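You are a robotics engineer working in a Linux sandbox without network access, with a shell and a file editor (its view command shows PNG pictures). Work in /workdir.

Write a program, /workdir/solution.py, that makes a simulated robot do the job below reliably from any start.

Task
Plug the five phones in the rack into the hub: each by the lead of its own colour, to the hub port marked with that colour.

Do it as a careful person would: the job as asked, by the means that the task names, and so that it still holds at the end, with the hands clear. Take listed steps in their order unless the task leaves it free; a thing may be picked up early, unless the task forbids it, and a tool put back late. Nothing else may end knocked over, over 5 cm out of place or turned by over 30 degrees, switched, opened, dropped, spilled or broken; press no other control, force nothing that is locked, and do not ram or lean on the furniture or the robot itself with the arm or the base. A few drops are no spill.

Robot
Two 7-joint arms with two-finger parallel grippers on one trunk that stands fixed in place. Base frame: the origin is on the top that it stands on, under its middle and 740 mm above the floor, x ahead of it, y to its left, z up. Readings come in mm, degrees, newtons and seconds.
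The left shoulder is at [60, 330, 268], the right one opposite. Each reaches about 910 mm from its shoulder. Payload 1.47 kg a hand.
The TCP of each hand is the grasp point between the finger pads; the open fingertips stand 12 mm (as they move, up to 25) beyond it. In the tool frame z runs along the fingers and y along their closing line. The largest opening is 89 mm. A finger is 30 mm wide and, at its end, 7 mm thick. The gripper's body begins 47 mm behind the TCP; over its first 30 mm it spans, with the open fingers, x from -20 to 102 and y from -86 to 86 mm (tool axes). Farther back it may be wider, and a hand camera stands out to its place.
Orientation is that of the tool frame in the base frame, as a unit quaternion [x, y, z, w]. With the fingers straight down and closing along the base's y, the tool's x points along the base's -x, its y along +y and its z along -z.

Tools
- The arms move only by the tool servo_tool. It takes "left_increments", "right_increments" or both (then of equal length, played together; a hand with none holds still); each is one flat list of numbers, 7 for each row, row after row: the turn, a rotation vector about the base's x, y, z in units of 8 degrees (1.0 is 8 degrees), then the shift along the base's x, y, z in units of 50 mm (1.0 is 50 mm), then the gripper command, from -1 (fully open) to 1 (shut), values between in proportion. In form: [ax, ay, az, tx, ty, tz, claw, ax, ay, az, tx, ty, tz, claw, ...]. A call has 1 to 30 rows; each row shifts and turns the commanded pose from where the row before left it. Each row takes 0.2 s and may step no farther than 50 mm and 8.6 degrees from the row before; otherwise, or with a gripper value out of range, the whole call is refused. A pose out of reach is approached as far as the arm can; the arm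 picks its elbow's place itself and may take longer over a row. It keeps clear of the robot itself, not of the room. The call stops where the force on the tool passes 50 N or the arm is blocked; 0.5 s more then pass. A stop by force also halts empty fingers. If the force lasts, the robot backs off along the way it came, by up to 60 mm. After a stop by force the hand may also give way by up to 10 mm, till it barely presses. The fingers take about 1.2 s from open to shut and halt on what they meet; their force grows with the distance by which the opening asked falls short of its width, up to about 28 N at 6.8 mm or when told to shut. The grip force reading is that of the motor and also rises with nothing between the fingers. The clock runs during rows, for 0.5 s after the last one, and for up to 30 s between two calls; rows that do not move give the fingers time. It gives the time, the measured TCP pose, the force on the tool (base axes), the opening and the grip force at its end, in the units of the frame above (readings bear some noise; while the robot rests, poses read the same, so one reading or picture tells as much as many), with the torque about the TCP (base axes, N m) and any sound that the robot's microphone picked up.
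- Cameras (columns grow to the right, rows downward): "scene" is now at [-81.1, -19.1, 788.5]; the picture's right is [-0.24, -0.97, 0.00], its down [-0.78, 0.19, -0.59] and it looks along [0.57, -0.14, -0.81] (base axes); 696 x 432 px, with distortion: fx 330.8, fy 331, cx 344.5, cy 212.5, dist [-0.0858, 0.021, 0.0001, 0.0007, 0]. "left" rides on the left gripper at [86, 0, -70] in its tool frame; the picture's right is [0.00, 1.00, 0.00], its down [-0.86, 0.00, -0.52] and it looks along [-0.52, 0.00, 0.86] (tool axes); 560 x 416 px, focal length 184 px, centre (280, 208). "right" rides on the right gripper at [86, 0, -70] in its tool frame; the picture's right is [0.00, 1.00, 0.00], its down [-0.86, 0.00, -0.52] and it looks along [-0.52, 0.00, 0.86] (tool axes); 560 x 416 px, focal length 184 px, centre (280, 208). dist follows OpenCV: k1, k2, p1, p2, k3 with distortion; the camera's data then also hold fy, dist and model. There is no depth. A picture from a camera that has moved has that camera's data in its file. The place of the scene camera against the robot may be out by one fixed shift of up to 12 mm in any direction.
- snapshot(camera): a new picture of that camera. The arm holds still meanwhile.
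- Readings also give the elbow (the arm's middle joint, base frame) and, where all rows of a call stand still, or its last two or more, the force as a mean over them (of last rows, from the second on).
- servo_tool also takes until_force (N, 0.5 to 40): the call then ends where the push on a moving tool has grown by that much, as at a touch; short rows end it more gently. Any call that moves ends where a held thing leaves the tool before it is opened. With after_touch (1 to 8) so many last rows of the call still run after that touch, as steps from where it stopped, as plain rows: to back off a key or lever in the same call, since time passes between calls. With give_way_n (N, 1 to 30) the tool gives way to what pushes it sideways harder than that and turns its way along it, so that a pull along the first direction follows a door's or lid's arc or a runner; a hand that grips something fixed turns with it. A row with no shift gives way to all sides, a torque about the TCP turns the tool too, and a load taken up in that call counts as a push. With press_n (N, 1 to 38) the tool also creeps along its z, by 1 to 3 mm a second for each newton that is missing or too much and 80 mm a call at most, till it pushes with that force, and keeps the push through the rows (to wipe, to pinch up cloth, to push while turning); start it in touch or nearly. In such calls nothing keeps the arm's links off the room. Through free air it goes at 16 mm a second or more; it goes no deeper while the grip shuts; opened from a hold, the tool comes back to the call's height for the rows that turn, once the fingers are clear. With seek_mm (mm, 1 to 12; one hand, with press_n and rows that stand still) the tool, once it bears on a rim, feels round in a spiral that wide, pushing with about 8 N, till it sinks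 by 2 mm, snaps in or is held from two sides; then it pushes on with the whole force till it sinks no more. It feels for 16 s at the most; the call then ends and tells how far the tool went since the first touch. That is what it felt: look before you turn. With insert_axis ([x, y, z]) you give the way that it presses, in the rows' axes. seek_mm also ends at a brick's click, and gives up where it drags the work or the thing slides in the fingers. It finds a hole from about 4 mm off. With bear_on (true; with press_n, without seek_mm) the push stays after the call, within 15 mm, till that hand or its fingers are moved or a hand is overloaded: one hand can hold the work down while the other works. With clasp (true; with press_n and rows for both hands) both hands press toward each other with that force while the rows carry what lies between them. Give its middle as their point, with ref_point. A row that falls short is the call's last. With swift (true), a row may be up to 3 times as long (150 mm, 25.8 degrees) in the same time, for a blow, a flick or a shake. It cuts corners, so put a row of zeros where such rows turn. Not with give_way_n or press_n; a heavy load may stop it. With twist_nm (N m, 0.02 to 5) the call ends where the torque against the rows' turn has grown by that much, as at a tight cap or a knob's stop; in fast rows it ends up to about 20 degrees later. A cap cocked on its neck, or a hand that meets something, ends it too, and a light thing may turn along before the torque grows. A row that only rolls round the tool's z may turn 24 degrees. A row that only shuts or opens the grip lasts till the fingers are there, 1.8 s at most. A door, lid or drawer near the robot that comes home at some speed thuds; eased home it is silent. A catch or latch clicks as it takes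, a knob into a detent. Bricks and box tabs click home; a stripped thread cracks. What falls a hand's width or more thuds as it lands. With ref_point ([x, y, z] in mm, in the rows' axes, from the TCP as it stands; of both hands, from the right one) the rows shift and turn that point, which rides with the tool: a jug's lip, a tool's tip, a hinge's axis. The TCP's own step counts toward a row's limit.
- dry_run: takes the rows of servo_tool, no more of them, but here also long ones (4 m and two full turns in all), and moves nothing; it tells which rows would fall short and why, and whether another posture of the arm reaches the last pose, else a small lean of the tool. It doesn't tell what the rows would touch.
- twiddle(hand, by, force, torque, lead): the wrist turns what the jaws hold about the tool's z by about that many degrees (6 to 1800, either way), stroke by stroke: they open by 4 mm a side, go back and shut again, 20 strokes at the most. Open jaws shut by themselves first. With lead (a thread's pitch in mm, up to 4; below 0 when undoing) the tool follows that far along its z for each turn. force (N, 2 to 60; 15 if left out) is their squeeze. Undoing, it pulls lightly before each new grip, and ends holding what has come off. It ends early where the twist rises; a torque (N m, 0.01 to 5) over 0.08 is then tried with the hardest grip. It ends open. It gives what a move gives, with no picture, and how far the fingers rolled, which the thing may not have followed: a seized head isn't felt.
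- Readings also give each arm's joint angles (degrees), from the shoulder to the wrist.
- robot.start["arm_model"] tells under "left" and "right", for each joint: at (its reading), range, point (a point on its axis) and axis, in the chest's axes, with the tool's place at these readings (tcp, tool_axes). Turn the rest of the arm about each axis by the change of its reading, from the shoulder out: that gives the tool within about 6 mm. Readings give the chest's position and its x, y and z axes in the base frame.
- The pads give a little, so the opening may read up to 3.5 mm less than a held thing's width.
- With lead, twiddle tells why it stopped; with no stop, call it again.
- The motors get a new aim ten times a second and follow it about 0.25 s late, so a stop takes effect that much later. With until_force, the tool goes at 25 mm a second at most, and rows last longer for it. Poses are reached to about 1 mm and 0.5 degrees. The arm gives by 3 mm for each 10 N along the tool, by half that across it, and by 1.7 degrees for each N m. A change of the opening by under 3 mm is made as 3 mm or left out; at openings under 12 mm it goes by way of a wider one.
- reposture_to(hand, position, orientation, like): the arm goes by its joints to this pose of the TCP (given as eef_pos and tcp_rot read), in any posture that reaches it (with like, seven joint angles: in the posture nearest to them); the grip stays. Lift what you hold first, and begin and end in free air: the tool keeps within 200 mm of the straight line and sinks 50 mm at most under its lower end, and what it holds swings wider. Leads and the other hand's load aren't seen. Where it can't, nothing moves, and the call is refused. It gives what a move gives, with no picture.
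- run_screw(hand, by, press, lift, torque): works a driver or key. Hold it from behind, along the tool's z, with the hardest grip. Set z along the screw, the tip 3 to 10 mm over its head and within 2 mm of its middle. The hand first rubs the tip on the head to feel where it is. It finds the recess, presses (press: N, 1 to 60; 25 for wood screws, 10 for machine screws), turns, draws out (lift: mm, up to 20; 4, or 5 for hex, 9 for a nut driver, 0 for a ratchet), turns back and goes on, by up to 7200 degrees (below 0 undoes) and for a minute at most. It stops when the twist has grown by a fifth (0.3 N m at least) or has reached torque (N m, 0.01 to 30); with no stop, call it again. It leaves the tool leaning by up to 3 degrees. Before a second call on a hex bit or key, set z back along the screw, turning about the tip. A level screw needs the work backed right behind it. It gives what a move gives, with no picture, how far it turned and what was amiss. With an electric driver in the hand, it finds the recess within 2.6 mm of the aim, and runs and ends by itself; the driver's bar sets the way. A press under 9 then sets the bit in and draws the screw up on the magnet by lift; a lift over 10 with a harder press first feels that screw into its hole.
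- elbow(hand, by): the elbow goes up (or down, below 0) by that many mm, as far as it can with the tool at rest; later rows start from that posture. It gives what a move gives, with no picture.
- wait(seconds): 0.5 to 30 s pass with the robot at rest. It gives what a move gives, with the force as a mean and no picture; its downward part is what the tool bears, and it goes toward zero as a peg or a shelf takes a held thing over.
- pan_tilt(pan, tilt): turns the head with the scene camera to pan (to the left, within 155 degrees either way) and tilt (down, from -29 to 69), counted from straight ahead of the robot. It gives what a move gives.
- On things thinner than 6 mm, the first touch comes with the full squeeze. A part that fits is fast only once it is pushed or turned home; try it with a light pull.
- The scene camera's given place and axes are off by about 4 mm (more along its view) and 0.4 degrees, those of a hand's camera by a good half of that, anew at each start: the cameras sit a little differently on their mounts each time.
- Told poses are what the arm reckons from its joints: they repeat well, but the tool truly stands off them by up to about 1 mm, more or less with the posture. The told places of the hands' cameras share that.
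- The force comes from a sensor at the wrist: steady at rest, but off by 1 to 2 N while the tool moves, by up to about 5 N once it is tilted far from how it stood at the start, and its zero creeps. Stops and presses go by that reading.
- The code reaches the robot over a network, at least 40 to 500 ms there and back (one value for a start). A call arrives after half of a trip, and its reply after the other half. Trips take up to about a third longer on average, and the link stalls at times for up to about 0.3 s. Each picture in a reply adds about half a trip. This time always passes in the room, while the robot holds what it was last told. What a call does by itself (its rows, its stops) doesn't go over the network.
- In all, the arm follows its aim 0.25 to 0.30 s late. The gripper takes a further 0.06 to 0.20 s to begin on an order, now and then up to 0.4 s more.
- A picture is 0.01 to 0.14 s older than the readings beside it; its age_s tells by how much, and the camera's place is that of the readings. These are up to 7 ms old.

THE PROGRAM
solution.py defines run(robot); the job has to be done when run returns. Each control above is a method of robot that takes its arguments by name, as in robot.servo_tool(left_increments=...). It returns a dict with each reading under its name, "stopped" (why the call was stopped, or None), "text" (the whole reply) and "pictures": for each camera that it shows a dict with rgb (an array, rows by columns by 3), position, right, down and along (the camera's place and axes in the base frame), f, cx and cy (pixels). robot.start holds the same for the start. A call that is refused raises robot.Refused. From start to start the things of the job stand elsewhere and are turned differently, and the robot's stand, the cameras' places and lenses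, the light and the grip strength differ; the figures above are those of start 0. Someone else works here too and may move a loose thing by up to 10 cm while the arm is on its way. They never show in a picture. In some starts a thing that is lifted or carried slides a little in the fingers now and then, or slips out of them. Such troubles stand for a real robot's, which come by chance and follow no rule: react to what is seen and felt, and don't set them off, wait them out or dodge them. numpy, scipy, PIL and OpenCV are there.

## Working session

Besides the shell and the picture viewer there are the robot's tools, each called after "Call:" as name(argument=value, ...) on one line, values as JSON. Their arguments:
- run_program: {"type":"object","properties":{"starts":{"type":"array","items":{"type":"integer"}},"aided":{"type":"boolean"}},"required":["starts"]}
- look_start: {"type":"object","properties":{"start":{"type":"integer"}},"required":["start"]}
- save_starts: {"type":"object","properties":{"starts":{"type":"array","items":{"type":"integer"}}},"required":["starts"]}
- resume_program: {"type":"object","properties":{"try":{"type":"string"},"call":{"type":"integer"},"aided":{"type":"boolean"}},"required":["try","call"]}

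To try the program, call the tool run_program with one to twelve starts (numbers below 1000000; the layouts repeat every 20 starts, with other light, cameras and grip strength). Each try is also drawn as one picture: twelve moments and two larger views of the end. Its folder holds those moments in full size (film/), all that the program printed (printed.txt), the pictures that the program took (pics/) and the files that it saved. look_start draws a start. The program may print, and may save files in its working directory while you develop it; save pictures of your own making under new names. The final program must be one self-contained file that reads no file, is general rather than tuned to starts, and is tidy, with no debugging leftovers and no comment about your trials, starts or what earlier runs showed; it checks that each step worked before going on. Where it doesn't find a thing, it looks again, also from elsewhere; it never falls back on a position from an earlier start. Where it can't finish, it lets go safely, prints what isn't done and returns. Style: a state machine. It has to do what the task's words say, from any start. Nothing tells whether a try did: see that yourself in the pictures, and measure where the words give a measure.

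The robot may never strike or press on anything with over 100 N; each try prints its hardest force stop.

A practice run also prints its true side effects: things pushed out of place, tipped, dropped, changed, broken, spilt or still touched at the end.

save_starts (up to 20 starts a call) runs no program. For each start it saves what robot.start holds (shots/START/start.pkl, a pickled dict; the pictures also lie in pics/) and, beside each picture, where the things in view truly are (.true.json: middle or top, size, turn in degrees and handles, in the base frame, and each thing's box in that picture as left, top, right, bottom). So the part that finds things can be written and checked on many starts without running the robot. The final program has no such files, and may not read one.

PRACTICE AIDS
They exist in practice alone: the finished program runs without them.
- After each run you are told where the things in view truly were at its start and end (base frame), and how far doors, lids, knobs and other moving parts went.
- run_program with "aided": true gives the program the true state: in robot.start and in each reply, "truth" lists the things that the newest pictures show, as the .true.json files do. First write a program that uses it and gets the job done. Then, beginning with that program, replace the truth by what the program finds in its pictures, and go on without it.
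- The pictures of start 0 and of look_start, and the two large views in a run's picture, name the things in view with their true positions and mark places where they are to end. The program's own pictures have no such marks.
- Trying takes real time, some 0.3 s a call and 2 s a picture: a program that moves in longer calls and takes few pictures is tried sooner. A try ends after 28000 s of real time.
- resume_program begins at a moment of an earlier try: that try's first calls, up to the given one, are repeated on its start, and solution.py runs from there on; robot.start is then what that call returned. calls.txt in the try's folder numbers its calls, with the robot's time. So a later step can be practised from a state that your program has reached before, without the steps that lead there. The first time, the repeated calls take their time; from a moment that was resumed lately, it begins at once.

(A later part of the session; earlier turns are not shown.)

Call:
run_program(starts=[44,45,52,53,54,55,56,57,58,59,60,61], aided=true)

```text
start 44: the program ran to its end; ended at 1002 s after 699 calls; force stops 0; side effects: none; picture: runs/027_start44/film.png
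truly, at the start (base frame, mm): green lead middle [439.0, -352.0, 7.0]; green flat plug middle [296.0, -355.0, 9.0], turned 91.0 degrees; green small plug middle [580.0, -348.0, 9.0], turned -89.0 degrees; red lead middle [426.0, -314.0, 7.0]; red flat plug middle [570.0, -310.0, 9.0], turned -89.0 degrees; red small plug middle [285.0, -317.0, 9.0], turned 91.0 degrees; purple lead middle [436.0, -276.0, 7.0]; purple flat plug middle [293.0, -279.0, 9.0], turned 91.0 degrees; purple small plug middle [577.0, -272.0, 9.0], turned -89.0 degrees; blue lead middle [422.0, -238.0, 7.0]; blue flat plug middle [566.0, -234.0, 9.0], turned -89.0 degrees; blue small plug middle [281.0, -241.0, 9.0], turned 91.0 degrees; yellow lead middle [432.0, -200.0, 7.0]; yellow flat plug middle [288.0, -203.0, 9.0], turned 91.0 degrees; yellow small plug middle [573.0, -196.0, 9.0], turned -89.0 degrees; lead mat middle [430.0, -276.0, 3.0], turned 91.0 degrees
truly, at the end (base frame, mm): green lead middle [495.0, 235.0, 43.0]; green flat plug middle [389.0, 239.0, 88.0], turned 107.0 degrees; green small plug middle [494.0, 159.0, 49.0], turned 107.0 degrees; red lead middle [538.0, 72.0, 55.0]; red flat plug middle [429.0, 88.0, 88.0], turned 106.0 degrees; red small plug middle [539.0, -11.0, 49.0], turned 105.0 degrees; purple lead middle [490.0, 256.0, 56.0]; purple flat plug middle [402.0, 188.0, 88.0], turned 104.0 degrees; purple small plug middle [449.0, 329.0, 49.0], turned 105.0 degrees; blue lead middle [514.0, 184.0, 51.0]; blue flat plug middle [416.0, 138.0, 88.0], turned 103.0 degrees; blue small plug middle [472.0, 244.0, 49.0], turned 104.0 degrees; yellow lead middle [530.0, 97.0, 45.0]; yellow flat plug middle [442.0, 38.0, 88.0], turned 106.0 degrees; yellow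 small plug middle [517.0, 74.0, 49.0], turned 105.0 degrees; cased phone middle [368.0, 308.0, 49.0], turned 105.0 degrees
Setback in CARRY: the left arm was held up
Setback in RELEASE: the plug did not stay in
Setback in PUSH: injected miss
All five phones are plugged into the hub.
real 1804 cpu 24 sim 1001 calls 699 probes 14

start 45: the program ran to its end; ended at 1644 s after 1007 calls; force stops 0; side effects: none; picture: runs/027_start45/film.png
truly, at the start (base frame, mm): green lead middle [501.0, -424.0, 7.0]; green flat plug middle [357.0, -421.0, 9.0], turned 89.0 degrees; green small plug middle [642.0, -428.0, 9.0], turned -91.0 degrees; red lead middle [490.0, -386.0, 7.0]; red flat plug middle [633.0, -389.0, 9.0], turned -91.0 degrees; red small plug middle [349.0, -382.0, 9.0], turned 89.0 degrees; purple lead middle [502.0, -348.0, 7.0]; purple flat plug middle [358.0, -345.0, 9.0], turned 89.0 degrees; purple small plug middle [643.0, -352.0, 9.0], turned -91.0 degrees; blue lead middle [490.0, -310.0, 7.0]; blue flat plug middle [633.0, -313.0, 9.0], turned -91.0 degrees; blue small plug middle [348.0, -306.0, 9.0], turned 89.0 degrees; yellow lead middle [501.0, -272.0, 7.0]; yellow flat plug middle [357.0, -269.0, 9.0], turned 89.0 degrees; yellow small plug middle [642.0, -276.0, 9.0], turned -91.0 degrees; flashing hub middle [401.0, 83.0, 86.0], turned 80.0 degrees
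truly, at the end (base frame, mm): green lead middle [552.0, 129.0, 41.0]; green flat plug middle [460.0, 178.0, 88.0], turned 81.0 degrees; green small plug middle [522.0, 62.0, 49.0], turned 82.0 degrees; red lead middle [523.0, -35.0, 56.0]; red flat plug middle [433.0, 24.0, 88.0], turned 80.0 degrees; red small plug middle [491.0, -112.0, 49.0], turned 80.0 degrees; purple lead middle [559.0, 151.0, 56.0]; purple flat plug middle [451.0, 126.0, 88.0], turned 79.0 degrees; purple small plug middle [552.0, 235.0, 49.0], turned 80.0 degrees; blue lead middle [550.0, 76.0, 49.0]; blue flat plug middle [442.0, 75.0, 88.0], turned 77.0 degrees; blue small plug middle [537.0, 148.0, 49.0], turned 79.0 degrees; yellow lead middle [529.0, -11.0, 45.0]; yellow flat plug middle [424.0, -27.0, 88.0], turned 82.0 degrees; yellow small plug middle [506.0, -26.0, 49.0], turned 80.0 degrees; blue staff t-shirt middle [127.0, 552.0, 44.0], its own corners (two of the hem, then the upper outer ends) [[135.0, 458.0, 3.0], [108.0, 562.0, 2.0], [256.0, 471.0, 12.0], [68.0, 483.0, 1.0]], the middle of its top edge [159.0, 662.0, 4.0], 12% lying open
Setback in PUSH: injected miss
Setback in CARRY: the right arm was held up
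Setback in CARRY: the right arm was held up
All five phones are plugged into the hub.
real 3200 cpu 36 sim 1643 calls 1007 probes 20

start 52: the program ran to its end; ended at 785 s after 597 calls; force stops 0; side effects: none; picture: runs/027_start52/film.png
truly, at the start (base frame, mm): green lead middle [436.0, -375.0, 7.0]; green flat plug middle [293.0, -375.0, 9.0], turned 90.0 degrees; green small plug middle [577.0, -375.0, 9.0], turned -90.0 degrees; red lead middle [424.0, -337.0, 7.0]; red flat plug middle [568.0, -337.0, 9.0], turned -90.0 degrees; red small plug middle [283.0, -336.0, 9.0], turned 90.0 degrees; purple lead middle [435.0, -299.0, 7.0]; purple flat plug middle [292.0, -299.0, 9.0], turned 90.0 degrees; purple small plug middle [577.0, -299.0, 9.0], turned -90.0 degrees; blue lead middle [423.0, -261.0, 7.0]; blue flat plug middle [566.0, -261.0, 9.0], turned -90.0 degrees; blue small plug middle [281.0, -260.0, 9.0], turned 90.0 degrees; yellow lead middle [433.0, -223.0, 7.0]; yellow flat plug middle [289.0, -222.0, 9.0], turned 90.0 degrees; yellow small plug middle [574.0, -223.0, 9.0], turned -90.0 degrees; flashing hub middle [374.0, 87.0, 86.0], turned 94.0 degrees
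truly, at the end (base frame, mm): green lead middle [513.0, 168.0, 44.0]; green flat plug middle [409.0, 193.0, 88.0], turned 94.0 degrees; green small plug middle [497.0, 95.0, 49.0], turned 95.0 degrees; red lead middle [523.0, 1.0, 56.0]; red flat plug middle [419.0, 38.0, 88.0], turned 94.0 degrees; red small plug middle [508.0, -81.0, 49.0], turned 94.0 degrees; purple lead middle [511.0, 190.0, 56.0]; purple flat plug middle [413.0, 141.0, 88.0], turned 92.0 degrees; purple small plug middle [485.0, 271.0, 49.0], turned 95.0 degrees; blue lead middle [518.0, 115.0, 46.0]; blue flat plug middle [416.0, 89.0, 88.0], turned 92.0 degrees; blue small plug middle [491.0, 182.0, 49.0], turned 94.0 degrees; yellow lead middle [520.0, 27.0, 44.0]; yellow flat plug middle [422.0, -14.0, 88.0], turned 94.0 degrees; yellow small plug middle [502.0, 7.0, 49.0], turned 94.0 degrees; cased phone middle [402.0, 265.0, 49.0], turned 94.0 degrees
Setback in PUSH: injected miss
Setback in CARRY: the right arm was held up
All five phones are plugged into the hub.
real 1511 cpu 20 sim 785 calls 597 probes 12

start 53: the program ran to its end; ended at 1062 s after 663 calls; force stops 0; side effects: none; picture: runs/027_start53/film.png
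truly, at the start (base frame, mm): green lead middle [430.0, -377.0, 7.0]; green flat plug middle [287.0, -375.0, 9.0], turned 89.0 degrees; green small plug middle [572.0, -379.0, 9.0], turned -91.0 degrees; red lead middle [419.0, -339.0, 7.0]; red flat plug middle [563.0, -341.0, 9.0], turned -91.0 degrees; red small plug middle [278.0, -337.0, 9.0], turned 89.0 degrees; purple lead middle [431.0, -301.0, 7.0]; purple flat plug middle [287.0, -299.0, 9.0], turned 89.0 degrees; purple small plug middle [572.0, -303.0, 9.0], turned -91.0 degrees; blue lead middle [418.0, -263.0, 7.0]; blue flat plug middle [562.0, -265.0, 9.0], turned -91.0 degrees; blue small plug middle [277.0, -261.0, 9.0], turned 89.0 degrees; yellow lead middle [429.0, -225.0, 7.0]; yellow flat plug middle [285.0, -223.0, 9.0], turned 89.0 degrees; yellow small plug middle [570.0, -227.0, 9.0], turned -91.0 degrees; cased phone middle [418.0, -50.0, 49.0], turned 95.0 degrees
truly, at the end (base frame, mm): green lead middle [492.0, 201.0, 45.0]; green flat plug middle [396.0, 229.0, 88.0], turned -83.0 degrees; green small plug middle [486.0, 131.0, 49.0], turned -87.0 degrees; red lead middle [513.0, 39.0, 55.0]; red flat plug middle [409.0, 73.0, 88.0], turned 95.0 degrees; red small plug middle [501.0, -44.0, 48.0], turned 95.0 degrees; purple lead middle [499.0, 229.0, 56.0]; purple flat plug middle [401.0, 176.0, 88.0], turned 93.0 degrees; purple small plug middle [471.0, 308.0, 49.0], turned 97.0 degrees; blue lead middle [507.0, 162.0, 46.0]; blue flat plug middle [405.0, 124.0, 88.0], turned 93.0 degrees; blue small plug middle [478.0, 219.0, 49.0], turned 95.0 degrees; yellow lead middle [509.0, 67.0, 53.0]; yellow flat plug middle [414.0, 21.0, 88.0], turned 95.0 degrees; yellow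 small plug middle [493.0, 44.0, 49.0], turned 95.0 degrees; cased phone middle [387.0, 300.0, 49.0], turned 95.0 degrees
Setback in CARRY: the right arm was held up
Setback in GRIP: the fingers missed the plug
Setback in PUSH: injected miss
All five phones are plugged into the hub.
real 1852 cpu 24 sim 1061 calls 663 probes 13

start 54: the program ran to its end; ended at 921 s after 651 calls; force stops 0; side effects: none; picture: runs/027_start54/film.png
truly, at the start (base frame, mm): green lead middle [435.0, -474.0, 7.0]; green flat plug middle [292.0, -472.0, 9.0], turned 89.0 degrees; green small plug middle [577.0, -477.0, 9.0], turned -91.0 degrees; red lead middle [424.0, -436.0, 7.0]; red flat plug middle [568.0, -439.0, 9.0], turned -91.0 degrees; red small plug middle [283.0, -433.0, 9.0], turned 89.0 degrees; purple lead middle [436.0, -398.0, 7.0]; purple flat plug middle [292.0, -396.0, 9.0], turned 89.0 degrees; purple small plug middle [577.0, -401.0, 9.0], turned -91.0 degrees; blue lead middle [424.0, -360.0, 7.0]; blue flat plug middle [567.0, -362.0, 9.0], turned -91.0 degrees; blue small plug middle [282.0, -357.0, 9.0], turned 89.0 degrees; yellow lead middle [434.0, -322.0, 7.0]; yellow flat plug middle [291.0, -320.0, 9.0], turned 89.0 degrees; yellow small plug middle [576.0, -325.0, 9.0], turned -91.0 degrees; flashing hub middle [298.0, 10.0, 86.0], turned 104.0 degrees
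truly, at the end (base frame, mm): green lead middle [420.0, 115.0, 43.0]; green flat plug middle [313.0, 121.0, 88.0], turned 107.0 degrees; green small plug middle [417.0, 40.0, 49.0], turned 105.0 degrees; red lead middle [458.0, -47.0, 54.0]; red flat plug middle [351.0, -30.0, 88.0], turned 105.0 degrees; red small plug middle [459.0, -131.0, 49.0], turned 106.0 degrees; purple lead middle [412.0, 136.0, 56.0]; purple flat plug middle [326.0, 70.0, 88.0], turned 103.0 degrees; purple small plug middle [374.0, 211.0, 49.0], turned 105.0 degrees; blue lead middle [438.0, 68.0, 53.0]; blue flat plug middle [338.0, 20.0, 88.0], turned 103.0 degrees; blue small plug middle [396.0, 125.0, 49.0], turned 104.0 degrees; yellow lead middle [452.0, -22.0, 44.0]; yellow flat plug middle [365.0, -80.0, 88.0], turned 104.0 degrees; yellow small plug middle [438.0, -46.0, 49.0], turned 104.0 degrees; lead mat middle [430.0, -398.0, 3.0], turned 89.0 degrees
Setback in CARRY: the right arm was held up
Setback in PUSH: injected miss
Setback in PUT_DOWN: the right arm was held up
All five phones are plugged into the hub.
real 1674 cpu 22 sim 921 calls 651 probes 13

start 55: the program ran to its end; ended at 1182 s after 682 calls; force stops 0; side effects: none; picture: runs/027_start55/film.png
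truly, at the start (base frame, mm): green lead middle [513.0, -430.0, 7.0]; green flat plug middle [370.0, -427.0, 9.0], turned 89.0 degrees; green small plug middle [655.0, -432.0, 9.0], turned -91.0 degrees; red lead middle [502.0, -391.0, 7.0]; red flat plug middle [646.0, -394.0, 9.0], turned -91.0 degrees; red small plug middle [361.0, -389.0, 9.0], turned 89.0 degrees; purple lead middle [514.0, -354.0, 7.0]; purple flat plug middle [370.0, -351.0, 9.0], turned 89.0 degrees; purple small plug middle [655.0, -356.0, 9.0], turned -91.0 degrees; blue lead middle [502.0, -315.0, 7.0]; blue flat plug middle [645.0, -318.0, 9.0], turned -91.0 degrees; blue small plug middle [360.0, -313.0, 9.0], turned 89.0 degrees; yellow lead middle [512.0, -278.0, 7.0]; yellow flat plug middle [369.0, -275.0, 9.0], turned 89.0 degrees; yellow small plug middle [653.0, -280.0, 9.0], turned -91.0 degrees; flashing hub middle [359.0, 36.0, 86.0], turned 91.0 degrees
truly, at the end (base frame, mm): green lead middle [501.0, 113.0, 44.0]; green flat plug middle [399.0, 141.0, 88.0], turned 92.0 degrees; green small plug middle [482.0, 39.0, 49.0], turned 97.0 degrees; red lead middle [503.0, -58.0, 54.0]; red flat plug middle [402.0, -15.0, 88.0], turned 92.0 degrees; red small plug middle [485.0, -138.0, 49.0], turned 91.0 degrees; purple lead middle [500.0, 133.0, 56.0]; purple flat plug middle [400.0, 88.0, 88.0], turned 90.0 degrees; purple small plug middle [478.0, 214.0, 49.0], turned 91.0 degrees; blue lead middle [505.0, 58.0, 45.0]; blue flat plug middle [401.0, 36.0, 88.0], turned 89.0 degrees; blue small plug middle [480.0, 126.0, 49.0], turned 90.0 degrees; yellow lead middle [524.0, -12.0, 43.0]; yellow flat plug middle [403.0, -67.0, 88.0], turned 95.0 degrees; yellow small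 plug middle [621.0, 27.0, 7.0], turned 18.0 degrees; blue staff t-shirt middle [127.0, 552.0, 44.0], its own corners (two of the hem, then the upper outer ends) [[135.0, 458.0, 3.0], [108.0, 562.0, 2.0], [256.0, 471.0, 12.0], [68.0, 483.0, 1.0]], the middle of its top edge [159.0, 662.0, 4.0], 12% lying open
Setback in PUSH: injected miss
Setback in RELEASE: the plug did not stay in
Setback in PUT_DOWN: the right arm was held up
Setback in PUT_DOWN: the right arm was held up
Setback in GRIP: the fingers missed the plug
Setback in PUT_DOWN: the right arm was held up
Setback in PUT_DOWN: the right arm was held up
Not plugged in: the yellow lead to the hub; the yellow lead to its phone
real 2185 cpu 28 sim 1182 calls 682 probes 11

start 56: the program ran to its end; ended at 1428 s after 932 calls; force stops 0; side effects: fr lead red c is still touched; picture: runs/027_start56/film.png
truly, at the start (base frame, mm): green lead middle [445.0, -368.0, 7.0]; green flat plug middle [302.0, -371.0, 9.0], turned 91.0 degrees; green small plug middle [586.0, -365.0, 9.0], turned -89.0 degrees; red lead middle [432.0, -330.0, 7.0]; red flat plug middle [576.0, -327.0, 9.0], turned -89.0 degrees; red small plug middle [291.0, -333.0, 9.0], turned 91.0 degrees; purple lead middle [442.0, -292.0, 7.0]; purple flat plug middle [299.0, -295.0, 9.0], turned 91.0 degrees; purple small plug middle [584.0, -289.0, 9.0], turned -89.0 degrees; blue lead middle [429.0, -254.0, 7.0]; blue flat plug middle [572.0, -251.0, 9.0], turned -89.0 degrees; blue small plug middle [287.0, -258.0, 9.0], turned 91.0 degrees; yellow lead middle [438.0, -216.0, 7.0]; yellow flat plug middle [294.0, -219.0, 9.0], turned 91.0 degrees; yellow small plug middle [579.0, -213.0, 9.0], turned -89.0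 degrees; cased phone middle [430.0, -40.0, 49.0], turned 101.0 degrees
truly, at the end (base frame, mm): green lead middle [486.0, 223.0, 44.0]; green flat plug middle [380.0, 236.0, 88.0], turned 102.0 degrees; green small plug middle [479.0, 148.0, 49.0], turned 101.0 degrees; red lead middle [277.0, -36.0, 14.0]; red flat plug middle [263.0, 94.0, 9.0], turned 149.0 degrees; red small plug middle [280.0, -162.0, 31.0], turned 13.0 degrees; purple lead middle [482.0, 245.0, 56.0]; purple flat plug middle [390.0, 184.0, 88.0], turned 99.0 degrees; purple small plug middle [447.0, 321.0, 49.0], turned 101.0 degrees; blue lead middle [498.0, 171.0, 46.0]; blue flat plug middle [400.0, 133.0, 88.0], turned 99.0 degrees; blue small plug middle [463.0, 234.0, 49.0], turned 100.0 degrees; yellow lead middle [524.0, -25.0, 48.0]; yellow flat plug middle [419.0, 30.0, 88.0], turned 99.0 degrees; yellow small plug middle [610.0, -116.0, 4.0], turned -127.0 degrees; cased phone middle [429.0, -41.0, 49.0], turned 101.0 degrees
Setback in RELEASE: the plug did not stay in
Setback in PUSH: injected miss
Setback in PUSH: the plug went in without clicking home
Setback in CARRY: the right arm was held up
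Setback in INSPECT: the red plug is not where it was seen
Setback in INSPECT: the red plug is not where it was seen
Setback in GRIP: the right arm was held up
Setback in GRIP: the right arm was held up
aborted
real 2614 cpu 42 sim 1428 calls 932 probes 10

start 57: the program ran to its end; ended at 1210 s after 924 calls; force stops 0; side effects: none; picture: runs/027_start57/film.png
truly, at the start (base frame, mm): green lead middle [489.0, -429.0, 7.0]; green flat plug middle [346.0, -436.0, 9.0], turned 93.0 degrees; green small plug middle [631.0, -422.0, 9.0], turned -87.0 degrees; red lead middle [476.0, -391.0, 7.0]; red flat plug middle [619.0, -384.0, 9.0], turned -87.0 degrees; red small plug middle [335.0, -398.0, 9.0], turned 93.0 degrees; purple lead middle [485.0, -353.0, 7.0]; purple flat plug middle [342.0, -360.0, 9.0], turned 93.0 degrees; purple small plug middle [626.0, -346.0, 9.0], turned -87.0 degrees; blue lead middle [470.0, -315.0, 7.0]; blue flat plug middle [614.0, -309.0, 9.0], turned -87.0 degrees; blue small plug middle [329.0, -322.0, 9.0], turned 93.0 degrees; yellow lead middle [479.0, -277.0, 7.0]; yellow flat plug middle [335.0, -284.0, 9.0], turned 93.0 degrees; yellow small plug middle [620.0, -270.0, 9.0], turned -87.0 degrees; flashing hub middle [332.0, 48.0, 86.0], turned 90.0 degrees
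truly, at the end (base frame, mm): green lead middle [474.0, 122.0, 44.0]; green flat plug middle [373.0, 153.0, 88.0], turned 94.0 degrees; green small plug middle [454.0, 49.0, 49.0], turned 92.0 degrees; red lead middle [474.0, -45.0, 56.0]; red flat plug middle [373.0, -4.0, 88.0], turned 90.0 degrees; red small plug middle [455.0, -127.0, 49.0], turned 91.0 degrees; purple lead middle [473.0, 142.0, 56.0]; purple flat plug middle [373.0, 99.0, 88.0], turned 88.0 degrees; purple small plug middle [454.0, 224.0, 49.0], turned 91.0 degrees; blue lead middle [477.0, 67.0, 45.0]; blue flat plug middle [373.0, 47.0, 88.0], turned 87.0 degrees; blue small plug middle [454.0, 136.0, 49.0], turned 88.0 degrees; yellow lead middle [475.0, -18.0, 44.0]; yellow flat plug middle [374.0, -55.0, 88.0], turned 93.0 degrees; yellow small plug middle [455.0, -39.0, 49.0], turned 90.0 degrees; blue staff t-shirt middle [127.0, 552.0, 44.0], its own corners (two of the hem, then the upper outer ends) [[135.0, 458.0, 3.0], [108.0, 562.0, 2.0], [256.0, 471.0, 12.0], [68.0, 483.0, 1.0]], the middle of its top edge [159.0, 662.0, 4.0], 12% lying open
Setback in CARRY: the right arm was held up
Setback in PUSH: injected miss
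Setback in PUT_DOWN: the right arm was held up
Setback in PUSH: the socket was not found by touch
Setback in PUT_DOWN: the right arm was held up
All five phones are plugged into the hub.
real 2602 cpu 30 sim 1209 calls 924 probes 33

start 58: the program ran to its end; ended at 843 s after 621 calls; force stops 0; side effects: none; picture: runs/027_start58/film.png
truly, at the start (base frame, mm): green lead middle [497.0, -456.0, 7.0]; green flat plug middle [354.0, -452.0, 9.0], turned 88.0 degrees; green small plug middle [638.0, -460.0, 9.0], turned -92.0 degrees; red lead middle [486.0, -418.0, 7.0]; red flat plug middle [630.0, -422.0, 9.0], turned -92.0 degrees; red small plug middle [345.0, -413.0, 9.0], turned 88.0 degrees; purple lead middle [498.0, -380.0, 7.0]; purple flat plug middle [355.0, -376.0, 9.0], turned 88.0 degrees; purple small plug middle [640.0, -384.0, 9.0], turned -92.0 degrees; blue lead middle [487.0, -341.0, 7.0]; blue flat plug middle [630.0, -346.0, 9.0], turned -92.0 degrees; blue small plug middle [345.0, -337.0, 9.0], turned 88.0 degrees; yellow lead middle [498.0, -304.0, 7.0]; yellow flat plug middle [354.0, -300.0, 9.0], turned 88.0 degrees; yellow small plug middle [639.0, -308.0, 9.0], turned -92.0 degrees; flashing hub middle [363.0, 34.0, 86.0], turned 99.0 degrees
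truly, at the end (base frame, mm): green lead middle [494.0, 127.0, 44.0]; green flat plug middle [389.0, 143.0, 88.0], turned 101.0 degrees; green small plug middle [484.0, 52.0, 49.0], turned 100.0 degrees; red lead middle [517.0, -38.0, 56.0]; red flat plug middle [412.0, -12.0, 88.0], turned 99.0 degrees; red small plug middle [510.0, -122.0, 49.0], turned 99.0 degrees; purple lead middle [491.0, 149.0, 56.0]; purple flat plug middle [396.0, 91.0, 88.0], turned 98.0 degrees; purple small plug middle [458.0, 226.0, 49.0], turned 99.0 degrees; blue lead middle [504.0, 74.0, 45.0]; blue flat plug middle [404.0, 39.0, 88.0], turned 96.0 degrees; blue small plug middle [471.0, 139.0, 49.0], turned 97.0 degrees; yellow lead middle [512.0, -10.0, 51.0]; yellow flat plug middle [419.0, -63.0, 88.0], turned 99.0 degrees; yellow small plug middle [498.0, -36.0, 49.0], turned 98.0 degrees; blue staff t-shirt middle [127.0, 502.0, 44.0], its own corners (two of the hem, then the upper outer ends) [[135.0, 408.0, 3.0], [108.0, 512.0, 2.0], [256.0, 421.0, 12.0], [68.0, 433.0, 1.0]], the middle of its top edge [159.0, 612.0, 4.0], 12% lying open
Setback in CARRY: the right arm was held up
Setback in RELEASE: the plug did not stay in
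All five phones are plugged into the hub.
real 1531 cpu 20 sim 842 calls 621 probes 18

start 59: the program ran to its end; ended at 916 s after 564 calls; force stops 0; side effects: none; picture: runs/027_start59/film.png
truly, at the start (base frame, mm): green lead middle [449.0, -366.0, 7.0]; green flat plug middle [306.0, -378.0, 9.0], turned 95.0 degrees; green small plug middle [590.0, -354.0, 9.0], turned -85.0 degrees; red lead middle [434.0, -329.0, 7.0]; red flat plug middle [577.0, -317.0, 9.0], turned -85.0 degrees; red small plug middle [293.0, -341.0, 9.0], turned 95.0 degrees; purple lead middle [442.0, -290.0, 7.0]; purple flat plug middle [299.0, -302.0, 9.0], turned 95.0 degrees; purple small plug middle [583.0, -278.0, 9.0], turned -85.0 degrees; blue lead middle [426.0, -253.0, 7.0]; blue flat plug middle [569.0, -241.0, 9.0], turned -85.0 degrees; blue small plug middle [285.0, -265.0, 9.0], turned 95.0 degrees; yellow lead middle [433.0, -215.0, 7.0]; yellow flat plug middle [290.0, -227.0, 9.0], turned 95.0 degrees; yellow small plug middle [573.0, -203.0, 9.0], turned -85.0 degrees; flashing hub middle [305.0, 103.0, 86.0], turned 88.0 degrees
truly, at the end (base frame, mm): green lead middle [450.0, 170.0, 44.0]; green flat plug middle [349.0, 206.0, 88.0], turned 90.0 degrees; green small plug middle [428.0, 99.0, 49.0], turned 91.0 degrees; red lead middle [444.0, 5.0, 55.0]; red flat plug middle [345.0, 50.0, 88.0], turned 89.0 degrees; red small plug middle [423.0, -77.0, 48.0], turned 89.0 degrees; purple lead middle [451.0, 194.0, 56.0]; purple flat plug middle [348.0, 153.0, 88.0], turned 87.0 degrees; purple small plug middle [432.0, 275.0, 49.0], turned 88.0 degrees; blue lead middle [454.0, 118.0, 50.0]; blue flat plug middle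 [346.0, 101.0, 88.0], turned 86.0 degrees; blue small plug middle [430.0, 187.0, 49.0], turned 87.0 degrees; yellow lead middle [442.0, 34.0, 51.0]; yellow flat plug middle [343.0, -2.0, 88.0], turned 89.0 degrees; yellow small plug middle [425.0, 11.0, 49.0], turned 88.0 degrees; cased phone middle [349.0, 278.0, 49.0], turned 88.0 degrees
Setback in PUSH: injected miss
All five phones are plugged into the hub.
real 1671 cpu 18 sim 915 calls 564 probes 12

start 60: the program ran to its end; ended at 737 s after 570 calls; force stops 0; side effects: none; picture: runs/027_start60/film.png
truly, at the start (base frame, mm): green lead middle [516.0, -419.0, 7.0]; green flat plug middle [374.0, -432.0, 9.0], turned 96.0 degrees; green small plug middle [657.0, -405.0, 9.0], turned -85.0 degrees; red lead middle [501.0, -382.0, 7.0]; red flat plug middle [644.0, -368.0, 9.0], turned -85.0 degrees; red small plug middle [360.0, -395.0, 9.0], turned 95.0 degrees; purple lead middle [508.0, -343.0, 7.0]; purple flat plug middle [365.0, -357.0, 9.0], turned 96.0 degrees; purple small plug middle [649.0, -329.0, 9.0], turned -85.0 degrees; blue lead middle [492.0, -306.0, 7.0]; blue flat plug middle [635.0, -293.0, 9.0], turned -85.0 degrees; blue small plug middle [351.0, -320.0, 9.0], turned 95.0 degrees; yellow lead middle [498.0, -268.0, 7.0]; yellow flat plug middle [355.0, -281.0, 9.0], turned 96.0 degrees; yellow small plug middle [639.0, -254.0, 9.0], turned -85.0 degrees; flashing hub middle [334.0, 61.0, 86.0], turned 95.0 degrees
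truly, at the end (base frame, mm): green lead middle [470.0, 145.0, 44.0]; green flat plug middle [367.0, 168.0, 88.0], turned 97.0 degrees; green small plug middle [456.0, 71.0, 49.0], turned 97.0 degrees; red lead middle [484.0, -21.0, 55.0]; red flat plug middle [380.0, 12.0, 88.0], turned 96.0 degrees; red small plug middle [471.0, -105.0, 49.0], turned 95.0 degrees; purple lead middle [469.0, 168.0, 56.0]; purple flat plug middle [371.0, 116.0, 88.0], turned 94.0 degrees; purple small plug middle [441.0, 247.0, 49.0], turned 95.0 degrees; blue lead middle [477.0, 92.0, 46.0]; blue flat plug middle [375.0, 64.0, 88.0], turned 93.0 degrees; blue small plug middle [449.0, 159.0, 49.0], turned 94.0 degrees; yellow lead middle [479.0, 7.0, 52.0]; yellow flat plug middle [384.0, -40.0, 88.0], turned 95.0 degrees; yellow small plug middle [464.0, -17.0, 49.0], turned 95.0 degrees; blue staff t-shirt middle [127.0, 552.0, 44.0], its own corners (two of the hem, then the upper outer ends) [[135.0, 458.0, 3.0], [108.0, 562.0, 2.0], [256.0, 471.0, 12.0], [68.0, 483.0, 1.0]], the middle of its top edge [159.0, 662.0, 4.0], 12% lying open
Setback in RELEASE: the plug did not stay in
All five phones are plugged into the hub.
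real 1353 cpu 19 sim 737 calls 570 probes 15

start 61: the program ran to its end; ended at 1416 s after 810 calls; force stops 0; side effects: none; picture: runs/027_start61/film.png
truly, at the start (base frame, mm): green lead middle [473.0, -380.0, 7.0]; green flat plug middle [329.0, -384.0, 9.0], turned 92.0 degrees; green small plug middle [614.0, -376.0, 9.0], turned -88.0 degrees; red lead middle [460.0, -342.0, 7.0]; red flat plug middle [603.0, -338.0, 9.0], turned -88.0 degrees; red small plug middle [319.0, -346.0, 9.0], turned 92.0 degrees; purple lead middle [470.0, -304.0, 7.0]; purple flat plug middle [326.0, -308.0, 9.0], turned 92.0 degrees; purple small plug middle [611.0, -300.0, 9.0], turned -88.0 degrees; blue lead middle [456.0, -266.0, 7.0]; blue flat plug middle [599.0, -262.0, 9.0], turned -88.0 degrees; blue small plug middle [314.0, -270.0, 9.0], turned 92.0 degrees; yellow lead middle [465.0, -228.0, 7.0]; yellow flat plug middle [321.0, -232.0, 9.0], turned 92.0 degrees; yellow small plug middle [606.0, -224.0, 9.0], turned -88.0 degrees; cased phone middle [387.0, 28.0, 49.0], turned 80.0 degrees
truly, at the end (base frame, mm): green lead middle [516.0, 168.0, 43.0]; green flat plug middle [422.0, 217.0, 88.0], turned 81.0 degrees; green small plug middle [483.0, 100.0, 49.0], turned 82.0 degrees; red lead middle [486.0, 2.0, 55.0]; red flat plug middle [394.0, 64.0, 88.0], turned 81.0 degrees; red small plug middle [451.0, -73.0, 49.0], turned 80.0 degrees; purple lead middle [521.0, 190.0, 55.0]; purple flat plug middle [413.0, 165.0, 88.0], turned 78.0 degrees; purple small plug middle [515.0, 273.0, 49.0], turned 81.0 degrees; blue lead middle [508.0, 114.0, 45.0]; blue flat plug middle [403.0, 114.0, 88.0], turned 77.0 degrees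; blue small plug middle [499.0, 186.0, 49.0], turned 78.0 degrees; yellow lead middle [489.0, 28.0, 44.0]; yellow flat plug middle [385.0, 12.0, 88.0], turned 80.0 degrees; yellow small plug middle [467.0, 13.0, 49.0], turned 80.0 degrees; cased phone middle [432.0, 288.0, 49.0], turned 80.0 degrees
Setback in CARRY: the right arm was held up
Setback in PUSH: injected miss
All five phones are plugged into the hub.
real 2615 cpu 28 sim 1416 calls 810 probes 18
```

```bash
cd /workdir; awk '/FAULT doubt/{f=1} f' runs/027_start55/log.txt | grep -v "landing" | cut -c1-190 | head -70
```

```text
[434 717s]   FAULT doubt ('yellow', 'flat')
[437 719s]    seated? yellow flat True [-0.5 -1.   0. ] 0.10 true [-0.5 -0.5 -0. ] [0 0 0]
[437 719s]   PRINT Setback in RELEASE: the plug did not stay in
[437 719s] RECOVER yellow flat r [346.5 -68.  170.7] [ 54 -12 -11 139  -3  52  43]
[439 722s] FIND yellow flat r [347.  -68.3 170.5] [ 54 -11 -11 139  -3  53  43]
[447 731s]    plug small [ 614.2 -200.6   -3.8] [133  -4   6] 0.08 true [ 615.7 -199.4    4. ] [132   0   0] other None
[447 731s] INSPECT yellow flat r [553.  -43.6 310.3] [ 45  20 -20  79   7  82  26]
[455 748s]    plug small [ 615.7 -199.1    3.2] [132   0   4] 0.06 true [ 615.7 -199.4    4. ] [132   0   0] other None
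[455 748s] GRIP yellow flat r [ 611.7 -194.1   48.2] [  22   32   -9  104    7   44 -123]
[461 758s]    held [ -8.5   0.  -21.5] [0 0 0] 12.5 False 0.9
[462 758s]    inhand [ -8.5   0.  -21.5] [0 0 0] true [ -7.7  -0.4 -21.5] [0 0 0] 12.5
[462 758s] PUT_DOWN yellow flat r [ 610.2 -193.    45.5] [  21   32   -8  105    7   44 -123]
[463 772s]   PRINT Setback in PUT_DOWN: the right arm was held up
[463 772s] RECOVER yellow flat r [ 555.8 -132.   330.2] [  22   15   -5   81   10   88 -116]
[469 795s] FIND yellow flat r [ 555.7 -133.5  169.2] [  27   15   -6  108    2   56 -112]
[477 807s]    plug flat [ 586.7 -142.4    7.2] [ 94 -37 -40] 0.12 true [408.  -66.8  88.1] [2 1 0] other None
[477 807s] INSPECT yellow flat r [597.5  23.3 308. ] [ 40  41 -16  46  10  94  29]
[486 821s]    plug small [ 586.2 -143.5    6.4] [ 76   4 -90] 0.12 true [ 581.6 -146.2    7.4] [166   6   0] other None
[486 821s] GRIP yellow flat r [ 586.6 -137.2   51. ] [ 32  31 -13 106  10  44 -62]
[492 832s]    held [ -8.5   0.  -20.8] [0 2 0] 7.5 False 0.9
[493 832s]    inhand [ -8.5   0.  -20.8] [0 2 0] true [-12.7   3.9 -18.1] [83  3  0] 7.5
[493 832s] PUT_DOWN yellow flat r [ 588.5 -136.5   46.4] [ 31  32 -12 106  10  43 -62]
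[494 844s]   PRINT Setback in PUT_DOWN: the right arm was held up
[494 844s] RECOVER yellow flat r [604.6 -67.8 278.6] [ 32  24 -10  79   8  75 -55]
[500 865s] FIND yellow flat r [605.6 -68.1 168.8] [ 33  29 -10  87   5  64 -53]
[508 873s]    plug small [614.5 -77.7   6.5] [45  5  5] 0.08 true [610.5 -83.4   4. ] [-136    0    0] other None
[508 873s] INSPECT yellow flat r [604.   16.7 309.2] [ 40  42 -17  44  11  95  28]
[516 885s]    plug small [615.5 -77.9   3.3] [45 -2 -1] 0.14 true [627.9 -90.8   7. ] [-126    0    0] other None
[516 885s] GRIP yellow flat r [619.5 -73.2  47.1] [ 36  41 -14  90  12  50 -28]
[522 895s]   PRINT Setback in GRIP: the fingers missed the plug
[522 895s] RECOVER yellow flat r [621.7 -71.6  30. ] [ 35  43 -13  90  12  49 -28]
[525 900s] FIND yellow flat r [620.6 -72.3 170.4] [ 36  32 -14  83   8  66 -25]
[533 908s]    plug small [646.7 -88.6  11.8] [86  3 10] 0.10 true [646.8 -95.5   7. ] [-94   0   0] other None
[533 908s] INSPECT yellow flat r [584.   44.5 310.2] [ 43  42 -18  44  12  95  31]
[542 924s]    plug small [648.3 -89.9   4.5] [ 87  -1 -22] 0.09 true [646.8 -95.5   7. ] [-94   0   0] other None
[542 924s] GRIP yellow flat r [648.3 -82.7  49.8] [ 30  45 -10  83   9  53 -69]
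[548 935s]    held [ -8.    0.  -23.2] [ 0 -1  0] 14.0 False 0.9
[549 935s]    inhand [ -8.    0.  -23.2] [ 0 -1  0] true [-13.8  -0.5 -18.9] [-180    0    0] 14.0
[549 935s] PUT_DOWN yellow flat r [646.1 -81.7  46.9] [ 30  45 -10  83   8  53 -68]
[550 944s]   PRINT Setback in PUT_DOWN: the right arm was held up
[550 944s] RECOVER yellow flat r [648.7 -21.9 218.4] [ 32  44  -8  56   5  81 -62]
[555 961s] FIND yellow flat r [649.5 -21.8 168.8] [ 31  43  -5  64   4  72 -61]
[563 971s]    plug small [633.5 -13.    7.2] [82  0  4] 0.06 true [634.2 -20.1   8.3] [-104   22    0] other None
[563 971s] INSPECT yellow flat r [551.6  87.  309.3] [ 47  42 -15  44  10  95  36]
[571 986s]    plug small [635.5 -13.9   7.1] [82 13 -2] 0.13 true [633.6 -23.5   5.2] [-96   4   0] other None
[571 986s] GRIP yellow flat r [636.6  -8.8  51. ] [ 35  49  -9  74   8  57 -54]
[578 998s]    held [ -8.4  -0.  -20. ] [0 2 0] 7.5 False 0.9
[579 998s]    inhand [ -8.4  -0.  -20. ] [0 2 0] true [-15.3  -3.3 -15.5] [-90 -25   0] 7.5
[579 998s] PUT_DOWN yellow flat r [636.1  -8.9  48.1] [ 34  49  -8  74   7  57 -56]
[580 1007s]   PRINT Setback in PUT_DOWN: the right arm was held up
[580 1007s] RECOVER yellow flat r [628.9  40.8 221.6] [ 36  50  -6  44   5  86 -50]
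[585 1025s] FIND red flat r [630.4  42.  169.6] [ 35  48  -4  56   3  76 -50]
[589 1031s]    plug flat [ 638.7 -393.4    6.4] [179   2   2] 0.04 true [ 641.  -393.9    9. ] [179   0   0] other [ 362.8 -388.7   12. ] [ 0  4 -4]
[589 1031s] INSPECT red flat r [ 519.1 -323.1  309.9] [ 21  -4 -19 108  -1  76   2]
[597 1047s]    plug flat [ 640.7 -394.1    8.3] [179   2   2] 0.06 true [ 641.  -393.9    9. ] [179   0   0] other [ 362.8 -388.7   12. ] [ 0  4 -4]
[597 1047s] GRIP red flat r [ 634.8 -394.    53.8] [ 26  40 -38 100  30  51 155]
[603 1058s]    held [ -7.7   0.  -20.8] [0 2 0] 16.1 True 0.9
[604 1058s]    inhand [ -7.7   0.  -20.8] [0 2 0] true [ -7.2  -0.7 -20.7] [0 0 0] 16.1
[604 1058s] CARRY red flat r [ 632.7 -393.6   49.7] [ 25  40 -37 101  31  50 155]
[609 1077s] AIM red flat r [450.5 -13.  164. ] [ 50  10 -12 116   3  54  35]
[610 1077s]    rack True [358.2  36.1] 2.01
[612 1080s]    inhand [ -7.7   0.  -20.8] [0 2 0] true [ -6.1   0.  -20.6] [-1  0  0] 16.1
[612 1080s] PUSH red flat r [444.9 -12.6 107.2] [ 49  16 -10 118   5  49  34]
[627 1098s]    probe [ 0.1 -0.5] True touch [-2.9 -0.3 -0.7] end [-11.   -1.3   0. ] rest [ 1.6  0.2 -0.9] F 0.2:0 -1.8:1 -2.9:3 -3.5:5 -4.0:7 -5.1:8 -6.3:10 -6.5:11 -9.7:10 -10.8:10 -11.0:1
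[627 1098s] RELEASE red flat r [414.4 -15.  108.1] [ 50  12 -10 124   5  47  36]
[632 1104s]    seated? red flat True [-0.2 -1.7  0. ] 0.08 true [ 0.5 -0.6 -0.2] [ 0 -2  0]
[632 1104s] FIND red small r [344.5 -17.2 170.2] [ 53  -5  -6 132  -1  52  46]
[636 1109s]    rack True [358.1  36.3] 1.56
[636 1109s]    plug small [ 578.1 -174.8    2.3] [110  -5  -9] 0.06 true [ 579.  -174.7    4. ] [107   0   0] other None
[636 1109s] INSPECT red small r [ 543.  -115.9  210.2] [ 44  13 -22 105   5  63  20]
```

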